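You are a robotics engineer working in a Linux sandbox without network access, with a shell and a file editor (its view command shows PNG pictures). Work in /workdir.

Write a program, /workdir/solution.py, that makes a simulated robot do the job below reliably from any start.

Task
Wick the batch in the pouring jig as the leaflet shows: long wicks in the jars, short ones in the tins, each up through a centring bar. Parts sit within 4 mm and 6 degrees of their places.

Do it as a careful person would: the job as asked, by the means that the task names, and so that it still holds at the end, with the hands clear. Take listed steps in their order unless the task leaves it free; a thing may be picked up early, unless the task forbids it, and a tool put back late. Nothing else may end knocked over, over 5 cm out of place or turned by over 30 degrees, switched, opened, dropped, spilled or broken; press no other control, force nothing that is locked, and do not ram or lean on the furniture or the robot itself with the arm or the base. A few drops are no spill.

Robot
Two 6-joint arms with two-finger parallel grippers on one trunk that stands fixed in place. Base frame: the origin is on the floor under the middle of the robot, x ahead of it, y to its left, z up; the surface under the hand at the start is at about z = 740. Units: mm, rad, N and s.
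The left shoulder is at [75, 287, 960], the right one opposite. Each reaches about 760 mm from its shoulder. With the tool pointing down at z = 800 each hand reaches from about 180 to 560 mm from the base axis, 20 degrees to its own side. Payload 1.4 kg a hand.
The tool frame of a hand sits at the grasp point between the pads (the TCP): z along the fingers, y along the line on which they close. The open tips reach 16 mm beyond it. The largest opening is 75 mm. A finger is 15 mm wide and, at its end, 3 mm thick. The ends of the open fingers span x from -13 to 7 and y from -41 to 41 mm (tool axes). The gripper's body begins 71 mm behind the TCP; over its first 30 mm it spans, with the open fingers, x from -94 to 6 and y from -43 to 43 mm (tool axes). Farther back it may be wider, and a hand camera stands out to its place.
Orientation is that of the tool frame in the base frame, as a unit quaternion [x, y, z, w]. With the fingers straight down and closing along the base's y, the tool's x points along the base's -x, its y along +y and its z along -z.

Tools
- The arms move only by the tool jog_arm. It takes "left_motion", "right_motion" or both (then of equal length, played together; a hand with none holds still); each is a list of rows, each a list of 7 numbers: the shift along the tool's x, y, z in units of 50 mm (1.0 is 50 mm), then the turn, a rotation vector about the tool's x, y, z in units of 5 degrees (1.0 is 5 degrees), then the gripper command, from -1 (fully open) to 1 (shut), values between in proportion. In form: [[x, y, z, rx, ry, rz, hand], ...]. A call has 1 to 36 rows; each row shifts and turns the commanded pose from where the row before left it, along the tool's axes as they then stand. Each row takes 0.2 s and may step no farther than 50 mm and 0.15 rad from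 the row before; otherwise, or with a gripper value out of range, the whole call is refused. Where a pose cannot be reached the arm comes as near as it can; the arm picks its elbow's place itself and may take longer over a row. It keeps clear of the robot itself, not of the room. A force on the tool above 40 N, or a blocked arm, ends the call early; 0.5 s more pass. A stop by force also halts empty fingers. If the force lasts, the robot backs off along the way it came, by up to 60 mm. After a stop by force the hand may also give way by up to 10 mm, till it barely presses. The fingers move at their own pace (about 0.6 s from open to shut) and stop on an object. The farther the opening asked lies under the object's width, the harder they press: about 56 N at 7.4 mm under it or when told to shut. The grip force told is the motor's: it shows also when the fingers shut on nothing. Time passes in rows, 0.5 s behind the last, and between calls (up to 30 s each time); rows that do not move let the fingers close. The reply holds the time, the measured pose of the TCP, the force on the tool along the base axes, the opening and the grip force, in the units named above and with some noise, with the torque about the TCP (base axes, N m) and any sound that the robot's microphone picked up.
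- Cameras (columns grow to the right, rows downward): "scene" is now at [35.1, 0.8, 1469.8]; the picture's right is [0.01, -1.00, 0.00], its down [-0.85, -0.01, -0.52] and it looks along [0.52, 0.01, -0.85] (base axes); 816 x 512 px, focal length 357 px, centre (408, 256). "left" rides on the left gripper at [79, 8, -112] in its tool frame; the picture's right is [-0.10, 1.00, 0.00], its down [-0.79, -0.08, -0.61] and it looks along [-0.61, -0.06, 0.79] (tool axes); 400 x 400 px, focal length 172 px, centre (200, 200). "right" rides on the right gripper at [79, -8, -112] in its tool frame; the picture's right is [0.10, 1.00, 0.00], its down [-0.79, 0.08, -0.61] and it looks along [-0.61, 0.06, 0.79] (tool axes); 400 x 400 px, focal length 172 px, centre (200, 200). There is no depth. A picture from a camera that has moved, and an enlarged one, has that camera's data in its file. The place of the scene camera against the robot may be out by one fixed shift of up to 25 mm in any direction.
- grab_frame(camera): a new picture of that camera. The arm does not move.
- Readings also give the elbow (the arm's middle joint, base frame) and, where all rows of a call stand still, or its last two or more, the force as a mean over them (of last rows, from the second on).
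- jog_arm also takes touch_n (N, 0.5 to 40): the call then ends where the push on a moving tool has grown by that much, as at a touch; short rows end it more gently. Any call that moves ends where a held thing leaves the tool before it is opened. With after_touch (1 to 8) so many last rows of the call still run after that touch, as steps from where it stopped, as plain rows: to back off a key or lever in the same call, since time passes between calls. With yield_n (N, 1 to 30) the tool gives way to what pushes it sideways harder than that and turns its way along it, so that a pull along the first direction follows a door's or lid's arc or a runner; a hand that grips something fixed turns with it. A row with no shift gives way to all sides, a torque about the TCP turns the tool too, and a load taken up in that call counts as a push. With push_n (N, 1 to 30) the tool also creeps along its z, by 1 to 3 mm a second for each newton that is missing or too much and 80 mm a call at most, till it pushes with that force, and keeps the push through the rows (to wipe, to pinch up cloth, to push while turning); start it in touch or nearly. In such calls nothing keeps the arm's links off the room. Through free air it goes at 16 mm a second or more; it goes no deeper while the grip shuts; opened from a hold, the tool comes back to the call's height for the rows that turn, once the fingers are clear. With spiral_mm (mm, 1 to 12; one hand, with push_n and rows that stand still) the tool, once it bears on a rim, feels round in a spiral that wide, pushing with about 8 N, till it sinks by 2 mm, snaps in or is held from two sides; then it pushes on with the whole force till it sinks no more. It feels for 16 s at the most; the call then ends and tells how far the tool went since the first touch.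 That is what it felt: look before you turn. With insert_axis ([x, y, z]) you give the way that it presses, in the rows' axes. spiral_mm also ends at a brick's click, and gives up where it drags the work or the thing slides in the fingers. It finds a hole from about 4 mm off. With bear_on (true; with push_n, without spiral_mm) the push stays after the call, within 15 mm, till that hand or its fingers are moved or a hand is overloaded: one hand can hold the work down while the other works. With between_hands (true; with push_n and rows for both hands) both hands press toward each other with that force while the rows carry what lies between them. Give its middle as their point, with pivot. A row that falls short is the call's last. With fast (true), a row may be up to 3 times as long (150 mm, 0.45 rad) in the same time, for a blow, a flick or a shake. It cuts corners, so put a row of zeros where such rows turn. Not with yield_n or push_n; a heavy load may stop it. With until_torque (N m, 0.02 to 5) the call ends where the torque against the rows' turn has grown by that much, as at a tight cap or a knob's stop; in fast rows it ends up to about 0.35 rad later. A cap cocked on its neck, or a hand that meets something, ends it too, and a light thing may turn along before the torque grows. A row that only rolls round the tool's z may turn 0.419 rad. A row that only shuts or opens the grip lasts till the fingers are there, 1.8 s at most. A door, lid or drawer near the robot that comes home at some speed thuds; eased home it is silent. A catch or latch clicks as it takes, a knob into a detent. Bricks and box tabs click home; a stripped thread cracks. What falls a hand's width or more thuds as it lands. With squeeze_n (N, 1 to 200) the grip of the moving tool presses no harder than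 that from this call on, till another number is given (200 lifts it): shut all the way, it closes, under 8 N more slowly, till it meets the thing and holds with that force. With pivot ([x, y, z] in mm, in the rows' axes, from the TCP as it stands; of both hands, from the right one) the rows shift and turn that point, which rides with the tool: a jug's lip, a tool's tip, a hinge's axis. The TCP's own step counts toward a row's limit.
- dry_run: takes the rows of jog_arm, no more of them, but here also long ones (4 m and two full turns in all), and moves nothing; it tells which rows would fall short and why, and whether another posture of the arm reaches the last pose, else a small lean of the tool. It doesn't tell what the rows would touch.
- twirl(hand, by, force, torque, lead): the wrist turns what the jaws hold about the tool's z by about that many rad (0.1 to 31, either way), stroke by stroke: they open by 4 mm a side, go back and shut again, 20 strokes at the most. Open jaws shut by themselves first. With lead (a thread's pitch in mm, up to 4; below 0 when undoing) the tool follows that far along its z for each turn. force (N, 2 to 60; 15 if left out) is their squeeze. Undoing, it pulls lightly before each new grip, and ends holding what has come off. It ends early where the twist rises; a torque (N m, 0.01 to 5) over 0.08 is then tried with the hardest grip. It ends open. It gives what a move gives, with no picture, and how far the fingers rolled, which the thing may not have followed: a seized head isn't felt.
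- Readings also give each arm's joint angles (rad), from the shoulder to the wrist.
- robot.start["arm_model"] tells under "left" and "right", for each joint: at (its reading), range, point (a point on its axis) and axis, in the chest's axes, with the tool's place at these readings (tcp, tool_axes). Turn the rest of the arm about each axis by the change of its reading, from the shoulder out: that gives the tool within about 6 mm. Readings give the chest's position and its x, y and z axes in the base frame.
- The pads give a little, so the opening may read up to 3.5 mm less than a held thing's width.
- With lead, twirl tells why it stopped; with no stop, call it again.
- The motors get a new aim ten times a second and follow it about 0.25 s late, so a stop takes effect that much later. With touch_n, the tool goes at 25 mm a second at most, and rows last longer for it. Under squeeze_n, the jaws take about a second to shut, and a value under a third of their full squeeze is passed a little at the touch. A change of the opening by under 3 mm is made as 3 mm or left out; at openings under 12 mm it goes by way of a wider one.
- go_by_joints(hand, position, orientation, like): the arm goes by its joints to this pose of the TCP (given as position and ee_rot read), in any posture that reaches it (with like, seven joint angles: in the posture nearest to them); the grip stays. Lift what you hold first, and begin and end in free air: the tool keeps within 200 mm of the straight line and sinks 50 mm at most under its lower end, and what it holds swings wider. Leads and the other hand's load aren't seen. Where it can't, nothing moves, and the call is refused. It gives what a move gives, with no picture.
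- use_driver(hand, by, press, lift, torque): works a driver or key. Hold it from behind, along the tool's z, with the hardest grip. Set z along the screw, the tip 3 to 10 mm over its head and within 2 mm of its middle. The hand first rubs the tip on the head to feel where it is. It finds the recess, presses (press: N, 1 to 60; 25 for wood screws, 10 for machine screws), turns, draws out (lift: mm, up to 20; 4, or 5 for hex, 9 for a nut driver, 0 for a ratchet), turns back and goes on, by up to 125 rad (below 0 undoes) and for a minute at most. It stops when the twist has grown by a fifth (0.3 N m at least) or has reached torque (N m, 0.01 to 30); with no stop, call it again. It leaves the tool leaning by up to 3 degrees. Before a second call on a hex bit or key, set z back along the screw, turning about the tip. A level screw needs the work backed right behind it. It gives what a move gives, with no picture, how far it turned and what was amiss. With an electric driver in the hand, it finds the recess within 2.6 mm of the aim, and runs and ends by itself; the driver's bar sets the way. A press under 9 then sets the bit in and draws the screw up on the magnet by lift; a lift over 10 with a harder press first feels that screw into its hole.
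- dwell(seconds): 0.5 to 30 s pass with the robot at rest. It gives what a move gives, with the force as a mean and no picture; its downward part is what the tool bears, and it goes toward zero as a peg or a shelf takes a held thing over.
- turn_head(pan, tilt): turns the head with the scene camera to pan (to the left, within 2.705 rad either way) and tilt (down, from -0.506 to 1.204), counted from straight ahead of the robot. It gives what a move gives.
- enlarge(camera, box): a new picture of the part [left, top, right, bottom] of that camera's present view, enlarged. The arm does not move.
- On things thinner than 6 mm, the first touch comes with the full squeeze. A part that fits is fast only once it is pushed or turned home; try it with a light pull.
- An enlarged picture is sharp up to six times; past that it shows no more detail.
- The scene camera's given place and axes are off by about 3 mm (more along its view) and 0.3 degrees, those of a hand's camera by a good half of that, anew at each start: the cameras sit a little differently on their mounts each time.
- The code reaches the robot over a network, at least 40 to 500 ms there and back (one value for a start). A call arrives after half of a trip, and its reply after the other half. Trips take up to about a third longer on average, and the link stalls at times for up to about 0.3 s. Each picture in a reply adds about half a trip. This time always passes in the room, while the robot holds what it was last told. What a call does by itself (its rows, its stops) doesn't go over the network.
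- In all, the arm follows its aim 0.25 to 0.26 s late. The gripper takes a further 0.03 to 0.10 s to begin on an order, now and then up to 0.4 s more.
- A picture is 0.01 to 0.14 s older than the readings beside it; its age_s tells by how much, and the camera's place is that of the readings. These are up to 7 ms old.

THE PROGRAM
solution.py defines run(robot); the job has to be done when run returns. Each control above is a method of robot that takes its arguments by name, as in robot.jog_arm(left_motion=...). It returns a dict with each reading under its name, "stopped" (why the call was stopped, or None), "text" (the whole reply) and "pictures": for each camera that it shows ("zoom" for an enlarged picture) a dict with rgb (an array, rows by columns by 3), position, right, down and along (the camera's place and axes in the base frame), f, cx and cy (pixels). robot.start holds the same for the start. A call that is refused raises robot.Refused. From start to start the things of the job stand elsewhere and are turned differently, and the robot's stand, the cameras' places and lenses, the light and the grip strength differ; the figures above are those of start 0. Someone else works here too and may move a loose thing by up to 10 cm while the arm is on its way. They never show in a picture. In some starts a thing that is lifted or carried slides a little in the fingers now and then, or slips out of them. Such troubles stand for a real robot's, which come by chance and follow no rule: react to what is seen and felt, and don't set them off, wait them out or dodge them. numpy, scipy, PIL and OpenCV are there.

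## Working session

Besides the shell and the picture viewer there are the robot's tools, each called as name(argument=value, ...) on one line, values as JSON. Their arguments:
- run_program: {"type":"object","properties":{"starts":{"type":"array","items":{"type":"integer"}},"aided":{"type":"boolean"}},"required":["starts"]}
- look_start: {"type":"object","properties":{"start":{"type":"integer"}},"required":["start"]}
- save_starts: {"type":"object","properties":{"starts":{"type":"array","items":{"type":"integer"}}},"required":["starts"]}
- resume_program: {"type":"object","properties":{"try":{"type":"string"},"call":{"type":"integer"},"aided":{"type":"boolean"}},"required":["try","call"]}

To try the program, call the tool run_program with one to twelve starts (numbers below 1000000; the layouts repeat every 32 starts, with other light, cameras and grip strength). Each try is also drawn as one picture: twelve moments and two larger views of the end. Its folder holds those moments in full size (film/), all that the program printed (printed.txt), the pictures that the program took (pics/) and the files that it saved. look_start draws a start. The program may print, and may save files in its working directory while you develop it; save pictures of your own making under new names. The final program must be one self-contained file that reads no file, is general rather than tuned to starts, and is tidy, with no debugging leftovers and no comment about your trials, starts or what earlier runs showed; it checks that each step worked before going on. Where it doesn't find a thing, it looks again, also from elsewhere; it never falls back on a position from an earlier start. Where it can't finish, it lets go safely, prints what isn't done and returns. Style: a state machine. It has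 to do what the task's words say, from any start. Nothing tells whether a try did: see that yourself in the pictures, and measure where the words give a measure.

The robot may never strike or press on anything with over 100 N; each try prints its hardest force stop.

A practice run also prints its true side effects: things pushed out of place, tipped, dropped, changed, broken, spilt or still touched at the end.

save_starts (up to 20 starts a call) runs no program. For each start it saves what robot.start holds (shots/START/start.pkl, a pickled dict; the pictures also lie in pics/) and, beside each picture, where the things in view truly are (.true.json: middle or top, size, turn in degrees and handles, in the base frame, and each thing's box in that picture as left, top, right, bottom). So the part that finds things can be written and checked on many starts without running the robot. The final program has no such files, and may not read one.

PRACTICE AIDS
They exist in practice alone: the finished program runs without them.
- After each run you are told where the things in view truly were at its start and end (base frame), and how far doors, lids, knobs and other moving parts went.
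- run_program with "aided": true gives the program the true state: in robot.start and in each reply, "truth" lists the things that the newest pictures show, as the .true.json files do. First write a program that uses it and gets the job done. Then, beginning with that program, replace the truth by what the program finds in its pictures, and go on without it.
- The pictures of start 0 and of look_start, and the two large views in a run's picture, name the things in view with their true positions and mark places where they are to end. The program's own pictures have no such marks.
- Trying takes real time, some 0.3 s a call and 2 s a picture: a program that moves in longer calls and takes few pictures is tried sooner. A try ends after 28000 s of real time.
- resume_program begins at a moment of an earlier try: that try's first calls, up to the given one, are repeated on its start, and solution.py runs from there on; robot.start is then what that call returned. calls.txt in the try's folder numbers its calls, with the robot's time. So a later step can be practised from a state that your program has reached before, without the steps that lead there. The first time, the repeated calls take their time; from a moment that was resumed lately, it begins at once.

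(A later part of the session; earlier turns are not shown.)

run_program(starts=[74,12,81,73,83,85,86,91,92,93,94,95], aided=true)

```text
start 74: the program ran to its end; ended at 1027 s after 663 calls; force stops 0; side effects: none; picture: runs/021_start74/film.png
truly, at the start (base frame, mm): amber jar middle [271.0, 413.0, 774.0], turned -131.0 degrees; long wick middle [311.0, -120.0, 789.0], turned -66.0 degrees; centring bar middle [587.0, 270.0, 748.0], turned 96.0 degrees; low tin middle [463.0, 276.0, 760.0], turned 178.0 degrees; short wick middle [467.0, 184.0, 775.0], turned 78.0 degrees; centring bar middle [254.0, 67.0, 748.0], turned 10.0 degrees; amber jar middle [305.0, 283.0, 774.0], turned -50.0 degrees; long wick middle [424.0, -130.0, 789.0], turned -100.0 degrees; centring bar middle [466.0, 107.0, 748.0], turned -143.0 degrees; low tin middle [538.0, -20.0, 760.0], turned -52.0 degrees; short wick middle [511.0, 186.0, 775.0], turned 165.0 degrees; centring bar middle [276.0, -235.0, 748.0], turned -4.0 degrees; amber jar middle [469.0, 379.0, 774.0], turned -56.0 degrees; long wick middle [569.0, -147.0, 789.0], turned -59.0 degrees; centring bar middle [303.0, -46.0, 748.0], turned 113.0 degrees; rotor vane middle [384.0, -254.0, 764.0], turned 90.0 degrees
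truly, at the end (base frame, mm): amber jar middle [384.0, 280.0, 787.0], turned 125.0 degrees; long wick middle [385.0, 280.0, 807.0], turned 136.0 degrees; centring bar middle [384.0, 280.0, 823.0], turned 0.0 degrees; low tin middle [385.0, 200.0, 773.0], turned 88.0 degrees; short wick middle [385.0, 40.0, 793.0], turned -116.0 degrees; centring bar middle [385.0, 120.0, 823.0], turned 0.0 degrees; amber jar middle [384.0, -40.0, 787.0], turned 21.0 degrees; long wick middle [385.0, -40.0, 807.0], turned -104.0 degrees; centring bar middle [384.0, 200.0, 795.0], turned 179.0 degrees; low tin middle [386.0, 40.0, 773.0], turned 113.0 degrees; short wick middle [385.0, 199.0, 793.0], turned -45.0 degrees; centring bar middle [386.0, 40.0, 795.0], turned 0.0 degrees; amber jar middle [385.0, 119.0, 787.0], turned 80.0 degrees; long wick middle [385.0, 120.0, 807.0], turned 114.0 degrees; centring bar middle [385.0, -40.0, 823.0], turned 0.0 degrees; rotor hub middle [290.0, -390.0, 755.0], turned -90.0 degrees
#113 Setback: the jar or a thing near it is not where it was
#611 Trying again: the bar did not come down into its place
#633 Trying again: the bar did not come down into its place
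#663 END t=1025 real 916 cpu 91

start 12: the program ran to its end; ended at 1080 s after 710 calls; force stops 0; side effects: none; picture: runs/021_start12/film.png
truly, at the start (base frame, mm): amber jar middle [348.0, 233.0, 774.0], turned 124.0 degrees; long wick middle [374.0, -238.0, 789.0], turned -63.0 degrees; centring bar middle [282.0, 77.0, 748.0], turned -94.0 degrees; low tin middle [613.0, -186.0, 760.0], turned 169.0 degrees; short wick middle [527.0, 169.0, 775.0], turned -94.0 degrees; centring bar middle [352.0, 22.0, 748.0], turned 157.0 degrees; amber jar middle [552.0, -24.0, 774.0], turned -2.0 degrees; long wick middle [373.0, -335.0, 789.0], turned -122.0 degrees; centring bar middle [305.0, -79.0, 748.0], turned -19.0 degrees; low tin middle [537.0, -281.0, 760.0], turned 156.0 degrees; short wick middle [608.0, 202.0, 775.0], turned -79.0 degrees; centring bar middle [597.0, 103.0, 748.0], turned 161.0 degrees; amber jar middle [508.0, -177.0, 774.0], turned 101.0 degrees; long wick middle [422.0, -333.0, 789.0], turned -98.0 degrees; centring bar middle [322.0, -285.0, 748.0], turned 104.0 degrees; rotor hub middle [340.0, -590.0, 755.0], turned -90.0 degrees
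truly, at the end (base frame, mm): amber jar middle [434.0, 80.0, 787.0], turned 94.0 degrees; centring bar middle [434.0, 0.0, 795.0], turned -1.0 degrees; low tin middle [434.0, 0.0, 773.0], turned -161.0 degrees; short wick middle [434.0, -1.0, 793.0], turned 93.0 degrees; centring bar middle [435.0, -238.0, 823.0], turned 1.0 degrees; amber jar middle [434.0, -80.0, 787.0], turned 65.0 degrees; long wick middle [435.0, 80.0, 807.0], turned -48.0 degrees; centring bar middle [434.0, -79.0, 823.0], turned -180.0 degrees; low tin middle [436.0, -159.0, 773.0], turned -115.0 degrees; centring bar middle [434.0, 79.0, 823.0], turned 180.0 degrees; amber jar middle [435.0, -241.0, 787.0], turned 116.0 degrees; long wick middle [435.0, -80.0, 807.0], turned -51.0 degrees; centring bar middle [436.0, -160.0, 795.0], turned -180.0 degrees; rotor hub middle [340.0, -590.0, 755.0], turned -90.0 degrees; rotor vane middle [434.0, -572.0, 764.0], turned -90.0 degrees; rotor vane middle [434.0, -454.0, 764.0], turned 90.0 degrees
#49 Setback: the tin or a thing near it is not where it was
#120 Trying again: the tin did not come down into its place
#135 Trying again: the tin did not come down into its place
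#236 STOPPED stopped in row 6 (right hand): the held thing left the tool; the commanded pose is now the measured one
#237 Setback: the jar has left the fingers
#710 END t=1077 real 962 cpu 104

start 81: the program ran to its end; ended at 1085 s after 736 calls; force stops 0; side effects: none; picture: runs/021_start81/film.png
truly, at the start (base frame, mm): amber jar middle [382.0, 188.0, 774.0], turned 132.0 degrees; long wick middle [606.0, 20.0, 789.0], turned -59.0 degrees; centring bar middle [188.0, 345.0, 748.0], turned 60.0 degrees; low tin middle [635.0, 231.0, 760.0], turned -15.0 degrees; short wick middle [289.0, 489.0, 775.0], turned -32.0 degrees; centring bar middle [239.0, 434.0, 748.0], turned 55.0 degrees; amber jar middle [424.0, 436.0, 774.0], turned 76.0 degrees; long wick middle [626.0, 63.0, 789.0], turned -71.0 degrees; centring bar middle [309.0, 267.0, 748.0], turned -122.0 degrees; low tin middle [554.0, 90.0, 760.0], turned 99.0 degrees; short wick middle [299.0, 345.0, 775.0], turned -84.0 degrees; centring bar middle [453.0, 117.0, 748.0], turned 71.0 degrees; amber jar middle [568.0, 377.0, 774.0], turned 9.0 degrees; long wick middle [779.0, 211.0, 789.0], turned -80.0 degrees; centring bar middle [635.0, -41.0, 748.0], turned 35.0 degrees; leaflet middle [725.0, 514.0, 873.0], turned -46.0 degrees
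truly, at the end (base frame, mm): amber jar middle [470.0, 286.0, 787.0], turned 162.0 degrees; centring bar middle [188.0, 345.0, 748.0], turned 60.0 degrees; low tin middle [527.0, 229.0, 773.0], turned -30.0 degrees; centring bar middle [470.0, 286.0, 823.0], turned 45.0 degrees; amber jar middle [357.0, 400.0, 787.0], turned 137.0 degrees; centring bar middle [526.0, 230.0, 795.0], turned -135.0 degrees; low tin middle [413.0, 343.0, 773.0], turned 128.0 degrees; short wick middle [414.0, 343.0, 793.0], turned -145.0 degrees; centring bar middle [414.0, 341.0, 795.0], turned -136.0 degrees; amber jar middle [583.0, 173.0, 787.0], turned -20.0 degrees; long wick middle [357.0, 400.0, 807.0], turned 164.0 degrees; centring bar middle [358.0, 399.0, 823.0], turned -135.0 degrees
#559 Trying again: the bar did not come down into its place
#669 Setback: no hand can take the bar
#676 Setback: no hand can take the bar
#682 Setback: no hand can take the bar
#688 Setback: no hand can take the bar
#694 Setback: no hand can take the bar
#736 Not done: pocket 5 has no bar in place
#736 END t=1032 real 968 cpu 106

start 73: the program ran to its end; ended at 1164 s after 791 calls; force stops 0; side effects: none; picture: runs/021_start73/film.png
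truly, at the start (base frame, mm): amber jar middle [547.0, 186.0, 774.0], turned 57.0 degrees; long wick middle [340.0, -322.0, 789.0], turned -122.0 degrees; centring bar middle [358.0, 188.0, 748.0], turned 74.0 degrees; low tin middle [530.0, -145.0, 760.0], turned 158.0 degrees; short wick middle [575.0, 37.0, 775.0], turned -110.0 degrees; centring bar middle [248.0, 39.0, 748.0], turned -133.0 degrees; amber jar middle [494.0, 40.0, 774.0], turned -63.0 degrees; long wick middle [415.0, -371.0, 789.0], turned -129.0 degrees; centring bar middle [280.0, -86.0, 748.0], turned -21.0 degrees; low tin middle [474.0, -253.0, 760.0], turned 69.0 degrees; short wick middle [220.0, 210.0, 775.0], turned -26.0 degrees; centring bar middle [215.0, -458.0, 748.0], turned 142.0 degrees; amber jar middle [475.0, -40.0, 774.0], turned 1.0 degrees; long wick middle [459.0, -359.0, 789.0], turned -113.0 degrees; centring bar middle [283.0, -247.0, 748.0], turned -144.0 degrees; rotor vane middle [384.0, -454.0, 764.0], turned 90.0 degrees
truly, at the end (base frame, mm): amber jar middle [384.0, 80.0, 787.0], turned 58.0 degrees; long wick middle [385.0, -80.0, 807.0], turned -137.0 degrees; centring bar middle [386.0, -2.0, 795.0], turned 0.0 degrees; low tin middle [386.0, 0.0, 773.0], turned 25.0 degrees; short wick middle [385.0, -160.0, 793.0], turned -107.0 degrees; centring bar middle [384.0, 78.0, 823.0], turned 0.0 degrees; amber jar middle [385.0, -79.0, 787.0], turned -78.0 degrees; centring bar middle [385.0, -81.0, 823.0], turned 179.0 degrees; low tin middle [385.0, -161.0, 773.0], turned -155.0 degrees; short wick middle [386.0, -1.0, 793.0], turned -84.0 degrees; centring bar middle [385.0, -239.0, 823.0], turned -180.0 degrees; amber jar middle [385.0, -241.0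, 787.0], turned 167.0 degrees; long wick middle [384.0, 79.0, 807.0], turned -41.0 degrees; centring bar middle [385.0, -160.0, 795.0], turned -180.0 degrees; rotor hub middle [290.0, -590.0, 755.0], turned -90.0 degrees; rotor vane middle [384.0, -572.0, 764.0], turned -90.0 degrees
#320 Trying again: the short wick did not come down into its place
#339 Trying again: the short wick did not come down into its place
#359 Trying again: the short wick did not come down into its place
#380 Trying again: the short wick did not come down into its place
#398 Trying again: the short wick did not come down into its place
#791 END t=1162 real 1075 cpu 116

start 83: the program ran to its end; ended at 863 s after 653 calls; force stops 0; side effects: none; picture: runs/021_start83/film.png
truly, at the start (base frame, mm): amber jar middle [603.0, 198.0, 774.0], turned 160.0 degrees; long wick middle [263.0, -188.0, 789.0], turned -77.0 degrees; centring bar middle [313.0, 120.0, 748.0], turned 35.0 degrees; low tin middle [527.0, -111.0, 760.0], turned 71.0 degrees; short wick middle [297.0, 236.0, 775.0], turned -127.0 degrees; centring bar middle [360.0, 253.0, 748.0], turned -123.0 degrees; amber jar middle [597.0, -298.0, 774.0], turned 125.0 degrees; long wick middle [468.0, -323.0, 789.0], turned -75.0 degrees; centring bar middle [316.0, 30.0, 748.0], turned -103.0 degrees; low tin middle [351.0, -185.0, 760.0], turned 106.0 degrees; short wick middle [459.0, 247.0, 775.0], turned -123.0 degrees; centring bar middle [288.0, -62.0, 748.0], turned -113.0 degrees; amber jar middle [552.0, 20.0, 774.0], turned 44.0 degrees; long wick middle [506.0, -220.0, 789.0], turned -105.0 degrees; centring bar middle [581.0, -196.0, 748.0], turned -159.0 degrees; rotor vane middle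 [434.0, -404.0, 764.0], turned 90.0 degrees
truly, at the end (base frame, mm): amber jar middle [435.0, 130.0, 787.0], turned 115.0 degrees; long wick middle [435.0, 131.0, 807.0], turned -31.0 degrees; centring bar middle [435.0, 131.0, 823.0], turned -180.0 degrees; low tin middle [434.0, 50.0, 773.0], turned 146.0 degrees; short wick middle [435.0, 50.0, 793.0], turned -132.0 degrees; centring bar middle [434.0, 50.0, 795.0], turned 180.0 degrees; amber jar middle [434.0, -190.0, 787.0], turned -175.0 degrees; long wick middle [434.0, -30.0, 807.0], turned -37.0 degrees; centring bar middle [435.0, -191.0, 823.0], turned 179.0 degrees; low tin middle [435.0, -110.0, 773.0], turned -135.0 degrees; short wick middle [436.0, -110.0, 793.0], turned -59.0 degrees; centring bar middle [435.0, -110.0, 795.0], turned -180.0 degrees; amber jar middle [434.0, -30.0, 787.0], turned 14.0 degrees; centring bar middle [434.0, -31.0, 823.0], turned 180.0 degrees; rotor hub middle [340.0, -540.0, 755.0], turned -90.0 degrees; rotor vane middle [434.0, -522.0, 764.0], turned -90.0 degrees
#161 Trying again: the jar did not come down into its place
#653 END t=862 real 788 cpu 85

start 85: the program ran to its end; ended at 877 s after 677 calls; force stops 0; side effects: none; picture: runs/021_start85/film.png
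truly, at the start (base frame, mm): amber jar middle [495.0, 178.0, 774.0], turned -11.0 degrees; long wick middle [321.0, -318.0, 789.0], turned -78.0 degrees; centring bar middle [613.0, 136.0, 748.0], turned -90.0 degrees; low tin middle [515.0, -232.0, 760.0], turned -155.0 degrees; short wick middle [260.0, -121.0, 775.0], turned -154.0 degrees; centring bar middle [409.0, 119.0, 748.0], turned -2.0 degrees; amber jar middle [582.0, -114.0, 774.0], turned -62.0 degrees; long wick middle [382.0, -430.0, 789.0], turned -103.0 degrees; centring bar middle [300.0, -241.0, 748.0], turned -29.0 degrees; low tin middle [602.0, -280.0, 760.0], turned 107.0 degrees; short wick middle [508.0, -70.0, 775.0], turned -89.0 degrees; centring bar middle [308.0, 7.0, 748.0], turned -25.0 degrees; amber jar middle [572.0, 35.0, 774.0], turned -171.0 degrees; long wick middle [511.0, -326.0, 789.0], turned -77.0 degrees; centring bar middle [575.0, -398.0, 748.0], turned 0.0 degrees; rotor vane middle [434.0, -504.0, 764.0], turned 90.0 degrees
truly, at the end (base frame, mm): amber jar middle [435.0, 30.0, 787.0], turned -41.0 degrees; centring bar middle [435.0, -127.0, 823.0], turned -179.0 degrees; low tin middle [436.0, -50.0, 773.0], turned -20.0 degrees; short wick middle [436.0, -49.0, 793.0], turned -19.0 degrees; centring bar middle [434.0, 30.0, 823.0], turned 0.0 degrees; amber jar middle [434.0, -290.0, 787.0], turned -32.0 degrees; long wick middle [435.0, -128.0, 807.0], turned -28.0 degrees; centring bar middle [435.0, -209.0, 795.0], turned 1.0 degrees; low tin middle [435.0, -210.0, 773.0], turned -43.0 degrees; short wick middle [436.0, -210.0, 793.0], turned -57.0 degrees; centring bar middle [436.0, -50.0, 795.0], turned 180.0 degrees; amber jar middle [434.0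, -130.0, 787.0], turned 173.0 degrees; centring bar middle [435.0, -291.0, 823.0], turned 0.0 degrees; rotor hub middle [340.0, -640.0, 755.0], turned -90.0 degrees; rotor vane middle [434.0, -504.0, 764.0], turned 90.0 degrees; rotor vane middle [434.0, -622.0, 764.0], turned -90.0 degrees
#551 Trying again: the bar did not come down into its place
#574 Trying again: the bar did not come down into its place
#598 Trying again: the bar did not come down into its place
#677 END t=876 real 837 cpu 91

start 86: the program ran to its end; ended at 1047 s after 679 calls; force stops 0; side effects: none; picture: runs/021_start86/film.png
truly, at the start (base frame, mm): amber jar middle [345.0, 211.0, 774.0], turned -129.0 degrees; long wick middle [396.0, -177.0, 789.0], turned -76.0 degrees; centring bar middle [300.0, 363.0, 748.0], turned -44.0 degrees; low tin middle [508.0, -38.0, 760.0], turned 127.0 degrees; short wick middle [564.0, 296.0, 775.0], turned -98.0 degrees; centring bar middle [279.0, 290.0, 748.0], turned -8.0 degrees; amber jar middle [598.0, -70.0, 774.0], turned 17.0 degrees; long wick middle [443.0, -194.0, 789.0], turned -115.0 degrees; centring bar middle [351.0, 126.0, 748.0], turned -14.0 degrees; low tin middle [586.0, -161.0, 760.0], turned 143.0 degrees; short wick middle [551.0, 211.0, 775.0], turned -57.0 degrees; centring bar middle [315.0, 14.0, 748.0], turned 35.0 degrees; amber jar middle [532.0, 56.0, 774.0], turned -109.0 degrees; long wick middle [519.0, -158.0, 789.0], turned -71.0 degrees; centring bar middle [304.0, -139.0, 748.0], turned -49.0 degrees; rotor hub middle [340.0, -440.0, 755.0], turned -90.0 degrees
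truly, at the end (base frame, mm): amber jar middle [434.0, 231.0, 787.0], turned -114.0 degrees; long wick middle [435.0, 230.0, 807.0], turned 13.0 degrees; centring bar middle [434.0, 148.0, 795.0], turned 0.0 degrees; low tin middle [435.0, 151.0, 773.0], turned 52.0 degrees; short wick middle [436.0, -11.0, 793.0], turned -146.0 degrees; centring bar middle [434.0, 231.0, 823.0], turned 0.0 degrees; amber jar middle [434.0, -90.0, 787.0], turned 62.0 degrees; long wick middle [435.0, -91.0, 807.0], turned 35.0 degrees; centring bar middle [435.0, 67.0, 823.0], turned -1.0 degrees; low tin middle [435.0, -10.0, 773.0], turned -112.0 degrees; short wick middle [435.0, 149.0, 793.0], turned -54.0 degrees; centring bar middle [435.0, -10.0, 795.0], turned 0.0 degrees; amber jar middle [435.0, 71.0, 787.0], turned -139.0 degrees; long wick middle [435.0, 69.0, 807.0], turned -56.0 degrees; centring bar middle [434.0, -91.0, 823.0], turned 0.0 degrees; rotor hub middle [340.0, -440.0, 755.0], turned -90.0 degrees
#144 Setback: the jar or a thing near it is not where it was
#547 Trying again: the bar did not come down into its place
#606 Trying again: the bar did not go over the wick
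#679 END t=1045 real 923 cpu 98

start 91: the program ran to its end; ended at 911 s after 635 calls; force stops 0; side effects: none; picture: runs/021_start91/film.png
truly, at the start (base frame, mm): amber jar middle [570.0, 216.0, 774.0], turned -138.0 degrees; long wick middle [282.0, -323.0, 789.0], turned -92.0 degrees; centring bar middle [308.0, 222.0, 748.0], turned 4.0 degrees; low tin middle [567.0, -75.0, 760.0], turned 179.0 degrees; short wick middle [547.0, 33.0, 775.0], turned 148.0 degrees; centring bar middle [312.0, 132.0, 748.0], turned -118.0 degrees; amber jar middle [504.0, 105.0, 774.0], turned -118.0 degrees; long wick middle [393.0, -302.0, 789.0], turned -76.0 degrees; centring bar middle [288.0, 24.0, 748.0], turned 117.0 degrees; low tin middle [458.0, -225.0, 760.0], turned -6.0 degrees; short wick middle [440.0, 186.0, 775.0], turned 61.0 degrees; centring bar middle [229.0, -87.0, 748.0], turned 74.0 degrees; amber jar middle [481.0, -41.0, 774.0], turned 59.0 degrees; long wick middle [516.0, -257.0, 789.0], turned -111.0 degrees; centring bar middle [293.0, -140.0, 748.0], turned -98.0 degrees; rotor vane middle [384.0, -404.0, 764.0], turned 90.0 degrees
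truly, at the end (base frame, mm): amber jar middle [385.0, -29.0, 787.0], turned -168.0 degrees; centring bar middle [386.0, 50.0, 795.0], turned 1.0 degrees; low tin middle [385.0, 50.0, 773.0], turned 12.0 degrees; short wick middle [385.0, -109.0, 793.0], turned 104.0 degrees; centring bar middle [385.0, 130.0, 823.0], turned 0.0 degrees; amber jar middle [385.0, 130.0, 787.0], turned -132.0 degrees; centring bar middle [385.0, -110.0, 795.0], turned 0.0 degrees; low tin middle [385.0, -109.0, 773.0], turned 143.0 degrees; short wick middle [386.0, 50.0, 793.0], turned -45.0 degrees; centring bar middle [385.0, -190.0, 823.0], turned 0.0 degrees; amber jar middle [384.0, -190.0, 787.0], turned -137.0 degrees; long wick middle [385.0, 131.0, 807.0], turned -52.0 degrees; centring bar middle [385.0, -31.0, 823.0], turned 180.0 degrees; rotor hub middle [290.0, -540.0, 755.0], turned -90.0 degrees; rotor vane middle [384.0, -522.0, 764.0], turned -90.0 degrees; rotor vane middle [384.0, -404.0, 764.0], turned 90.0 degrees
#81 Setback: the tin or a thing near it is not where it was
#467 Trying again: the bar did not come down into its place
#635 END t=910 real 843 cpu 95

start 92: the program ran to its end; ended at 832 s after 613 calls; force stops 0; side effects: none; picture: runs/021_start92/film.png
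truly, at the start (base frame, mm): amber jar middle [623.0, 137.0, 774.0], turned 54.0 degrees; long wick middle [259.0, -245.0, 789.0], turned -109.0 degrees; centring bar middle [236.0, 111.0, 748.0], turned -5.0 degrees; low tin middle [467.0, -187.0, 760.0], turned -34.0 degrees; short wick middle [303.0, -120.0, 775.0], turned -152.0 degrees; centring bar middle [236.0, 30.0, 748.0], turned 159.0 degrees; amber jar middle [493.0, 5.0, 774.0], turned -49.0 degrees; long wick middle [501.0, -343.0, 789.0], turned -110.0 degrees; centring bar middle [236.0, 226.0, 748.0], turned 110.0 degrees; low tin middle [471.0, -278.0, 760.0], turned 61.0 degrees; short wick middle [335.0, 184.0, 775.0], turned -172.0 degrees; centring bar middle [209.0, -86.0, 748.0], turned 8.0 degrees; amber jar middle [527.0, -96.0, 774.0], turned -94.0 degrees; long wick middle [337.0, -350.0, 789.0], turned -97.0 degrees; centring bar middle [231.0, -311.0, 748.0], turned -131.0 degrees; rotor vane middle [384.0, -454.0, 764.0], turned 90.0 degrees
truly, at the end (base frame, mm): amber jar middle [384.0, 80.0, 787.0], turned -5.0 degrees; centring bar middle [385.0, -79.0, 823.0], turned 0.0 degrees; low tin middle [385.0, -159.0, 773.0], turned 70.0 degrees; short wick middle [386.0, -159.0, 793.0], turned -92.0 degrees; centring bar middle [385.0, -160.0, 795.0], turned -180.0 degrees; amber jar middle [385.0, -80.0, 787.0], turned 146.0 degrees; centring bar middle [384.0, 80.0, 823.0], turned 180.0 degrees; low tin middle [386.0, 0.0, 773.0], turned 61.0 degrees; short wick middle [386.0, 1.0, 793.0], turned -49.0 degrees; centring bar middle [385.0, -238.0, 823.0], turned 0.0 degrees; amber jar middle [385.0, -241.0, 787.0], turned 86.0 degrees; long wick middle [385.0, -80.0, 807.0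], turned -150.0 degrees; centring bar middle [386.0, 1.0, 795.0], turned -180.0 degrees; rotor hub middle [290.0, -590.0, 755.0], turned -90.0 degrees; rotor vane middle [384.0, -572.0, 764.0], turned -90.0 degrees; rotor vane middle [384.0, -454.0, 764.0], turned 90.0 degrees
#150 Setback: the jar or a thing near it is not where it was
#613 END t=831 real 813 cpu 90

start 93: the program ran to its end; ended at 980 s after 742 calls; force stops 0; side effects: none; picture: runs/021_start93/film.png
truly, at the start (base frame, mm): amber jar middle [249.0, 236.0, 774.0], turned -122.0 degrees; long wick middle [202.0, -268.0, 789.0], turned -109.0 degrees; centring bar middle [344.0, 284.0, 748.0], turned -115.0 degrees; low tin middle [478.0, -197.0, 760.0], turned 66.0 degrees; short wick middle [452.0, 146.0, 775.0], turned -135.0 degrees; centring bar middle [286.0, 120.0, 748.0], turned 28.0 degrees; amber jar middle [499.0, 23.0, 774.0], turned 15.0 degrees; long wick middle [263.0, -225.0, 789.0], turned -103.0 degrees; centring bar middle [288.0, -3.0, 748.0], turned -23.0 degrees; low tin middle [589.0, -290.0, 760.0], turned -177.0 degrees; short wick middle [582.0, 218.0, 775.0], turned 130.0 degrees; centring bar middle [283.0, -96.0, 748.0], turned -50.0 degrees; amber jar middle [525.0, 126.0, 774.0], turned 121.0 degrees; long wick middle [433.0, -327.0, 789.0], turned -102.0 degrees; centring bar middle [318.0, -402.0, 748.0], turned -104.0 degrees; rotor vane middle [384.0, -404.0, 764.0], turned 90.0 degrees
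truly, at the end (base frame, mm): amber jar middle [385.0, -30.0, 787.0], turned -46.0 degrees; long wick middle [385.0, -30.0, 807.0], turned -2.0 degrees; centring bar middle [385.0, 51.0, 795.0], turned 180.0 degrees; low tin middle [385.0, 50.0, 773.0], turned -113.0 degrees; short wick middle [386.0, 50.0, 793.0], turned 32.0 degrees; centring bar middle [385.0, 130.0, 823.0], turned 180.0 degrees; amber jar middle [384.0, -190.0, 787.0], turned -46.0 degrees; centring bar middle [385.0, -31.0, 823.0], turned -179.0 degrees; low tin middle [385.0, -110.0, 773.0], turned 18.0 degrees; short wick middle [384.0, -111.0, 793.0], turned 119.0 degrees; centring bar middle [384.0, -110.0, 795.0], turned 180.0 degrees; amber jar middle [385.0, 130.0, 787.0], turned 90.0 degrees; long wick middle [384.0, 131.0, 807.0], turned -54.0 degrees; centring bar middle [384.0, -191.0, 823.0], turned 0.0 degrees; rotor hub middle [290.0, -540.0, 755.0], turned -90.0 degrees; rotor vane middle [384.0, -522.0, 764.0], turned -90.0 degrees
#324 REFUSED go_by_joints it found no way there; nothing moved
#342 Setback: the long wick is not between the fingers
#378 Setback: the long wick is not between the fingers
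#539 Trying again: the bar did not come down into its place
#616 Setback: the bar or a thing near it is not where it was
#742 END t=980 real 908 cpu 122

start 94: the program ran to its end; ended at 1128 s after 614 calls; force stops 0; side effects: none; picture: runs/021_start94/film.png
truly, at the start (base frame, mm): amber jar middle [514.0, 205.0, 774.0], turned 116.0 degrees; long wick middle [276.0, -209.0, 789.0], turned -94.0 degrees; centring bar middle [321.0, 293.0, 748.0], turned 69.0 degrees; low tin middle [520.0, -50.0, 760.0], turned -49.0 degrees; short wick middle [330.0, 187.0, 775.0], turned -130.0 degrees; centring bar middle [314.0, 142.0, 748.0], turned 2.0 degrees; amber jar middle [613.0, 269.0, 774.0], turned -94.0 degrees; long wick middle [378.0, -188.0, 789.0], turned -102.0 degrees; centring bar middle [287.0, 100.0, 748.0], turned 2.0 degrees; low tin middle [581.0, -152.0, 760.0], turned -30.0 degrees; short wick middle [492.0, 328.0, 775.0], turned -130.0 degrees; centring bar middle [285.0, 34.0, 748.0], turned 125.0 degrees; amber jar middle [550.0, 89.0, 774.0], turned 139.0 degrees; long wick middle [425.0, -228.0, 789.0], turned -84.0 degrees; centring bar middle [278.0, -109.0, 748.0], turned 34.0 degrees; rotor vane middle [434.0, -304.0, 764.0], turned 90.0 degrees
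truly, at the end (base frame, mm): amber jar middle [434.0, 231.0, 787.0], turned 101.0 degrees; centring bar middle [435.0, 152.0, 795.0], turned 0.0 degrees; low tin middle [435.0, 150.0, 773.0], turned -4.0 degrees; short wick middle [436.0, 151.0, 793.0], turned 18.0 degrees; centring bar middle [435.0, 71.0, 823.0], turned 0.0 degrees; amber jar middle [435.0, -90.0, 787.0], turned -139.0 degrees; long wick middle [435.0, 70.0, 807.0], turned 133.0 degrees; centring bar middle [435.0, 231.0, 823.0], turned 0.0 degrees; low tin middle [435.0, -9.0, 773.0], turned 150.0 degrees; short wick middle [435.0, -8.0, 793.0], turned 21.0 degrees; centring bar middle [435.0, -7.0, 795.0], turned 0.0 degrees; amber jar middle [434.0, 70.0, 787.0], turned 123.0 degrees; centring bar middle [435.0, -90.0, 823.0], turned 0.0 degrees; rotor hub middle [340.0, -440.0, 755.0], turned -90.0 degrees; rotor vane middle [434.0, -422.0, 764.0], turned -90.0 degrees; wax fir tree middle [365.0, -745.0, 768.0], turned -90.0 degrees
#614 END t=1123 real 935 cpu 87

start 95: the program did not end by itself; ended at 780 s after 444 calls; force stops 0; side effects: none; picture: runs/021_start95/film.png
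truly, at the start (base frame, mm): amber jar middle [549.0, 127.0, 774.0], turned -35.0 degrees; long wick middle [288.0, -280.0, 789.0], turned -102.0 degrees; centring bar middle [289.0, 227.0, 748.0], turned 101.0 degrees; low tin middle [535.0, -125.0, 760.0], turned -70.0 degrees; short wick middle [495.0, 32.0, 775.0], turned -124.0 degrees; centring bar middle [302.0, 79.0, 748.0], turned -139.0 degrees; amber jar middle [635.0, 220.0, 774.0], turned -114.0 degrees; long wick middle [404.0, -305.0, 789.0], turned -70.0 degrees; centring bar middle [322.0, -55.0, 748.0], turned 34.0 degrees; low tin middle [300.0, -401.0, 760.0], turned -50.0 degrees; short wick middle [444.0, 249.0, 775.0], turned -40.0 degrees; centring bar middle [269.0, -116.0, 748.0], turned -14.0 degrees; amber jar middle [540.0, -220.0, 774.0], turned 8.0 degrees; long wick middle [517.0, -318.0, 789.0], turned -101.0 degrees; centring bar middle [302.0, -225.0, 748.0], turned -154.0 degrees; rotor vane middle [434.0, -404.0, 764.0], turned 90.0 degrees
truly, at the end (base frame, mm): amber jar middle [434.0, 130.0, 787.0], turned -23.0 degrees; long wick middle [288.0, -280.0, 789.0], turned -102.0 degrees; centring bar middle [289.0, 227.0, 748.0], turned 101.0 degrees; low tin middle [435.0, -109.0, 773.0], turned -100.0 degrees; short wick middle [495.0, 32.0, 775.0], turned -124.0 degrees; centring bar middle [302.0, 79.0, 748.0], turned -139.0 degrees; amber jar middle [436.0, -29.0, 787.0], turned -159.0 degrees; long wick middle [404.0, -305.0, 789.0], turned -70.0 degrees; centring bar middle [322.0, -55.0, 748.0], turned 34.0 degrees; low tin middle [435.0, 49.0, 773.0], turned 130.0 degrees; short wick middle [436.0, 49.0, 793.0], turned -68.0 degrees; centring bar middle [269.0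, -116.0, 748.0], turned -14.0 degrees; amber jar middle [434.0, -189.0, 787.0], turned 4.0 degrees; long wick middle [517.0, -318.0, 789.0], turned -101.0 degrees; centring bar middle [302.0, -225.0, 748.0], turned -154.0 degrees; rotor hub middle [340.0, -540.0, 755.0], turned -90.0 degrees
#75 REFUSED go_by_joints it found no way there; nothing moved
#218 REFUSED go_by_joints it found no way there; nothing moved
#252 Trying again: the tin did not come down into its place
#436 Setback: no short wick is in view
```

```bash
cd /workdir; ls; wc -l src/*.py; cp -r src src_v21; ls runs | tail -15; ls runs/021_start95; tail -30 runs/021_start95/printed.txt
```

```text
build.sh
c1.py
c2.py
c3.py
c4.py
c5.py
c6.py
c7.py
core.py
dev.py
e1.py
e2.py
e3.py
e4.py
ed.py
harness.py
kin.py
kin0.py
layouts.pkl
lib0.py
mklay.py
mont.py
mos.py
pics
pics.py
plansim.py
probe.py
probe_reach.py
reg.pkl
reg.py
resnap.log
resnap.py
runs
scal.pkl
settle.npy
shots
show.sh
sol19.py
sol20.py
solution.py
src
src_v14b
src_v15
src_v19
src_v20
src_v20b
start0
t1.py
t10.py
t11.py
t12.py
t13.py
t14.py
t15.py
t16.py
t17.py
t18.py
t19.py
t2.py
t20.py
t21.py
t22.py
t23.py
t24.py
t25.py
t26.py
t27.py
t28.py
t29.py
t3.py
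t30.py
t31.py
t32.py
t33.py
t34.py
t35.py
t36.py
t37.py
t38.py
t39.py
t4.py
t40.py
t41.py
t42.py
t43.py
t44.py
t45.py
t46.py
t47.py
t48.py
t49.py
t5.py
t50.py
t6.py
t7.py
t8.py
t9.py
util.py
v
vis0.py
  195 src/10_geometry.py
  350 src/20_vision.py
  325 src/30_find.py
  328 src/40_arm.py
  193 src/50_plan.py
  578 src/60_job.py
 1969 total
020_start81
020_start82
020_start90
021_start12
021_start73
021_start74
021_start81
021_start83
021_start85
021_start86
021_start91
021_start92
021_start93
021_start94
021_start95
calls.txt
film
film.png
log.txt
pics
printed.txt
solution.py
#75 REFUSED go_by_joints it found no way there; nothing moved
#218 REFUSED go_by_joints it found no way there; nothing moved
#252 Trying again: the tin did not come down into its place
#436 Setback: no short wick is in view
```

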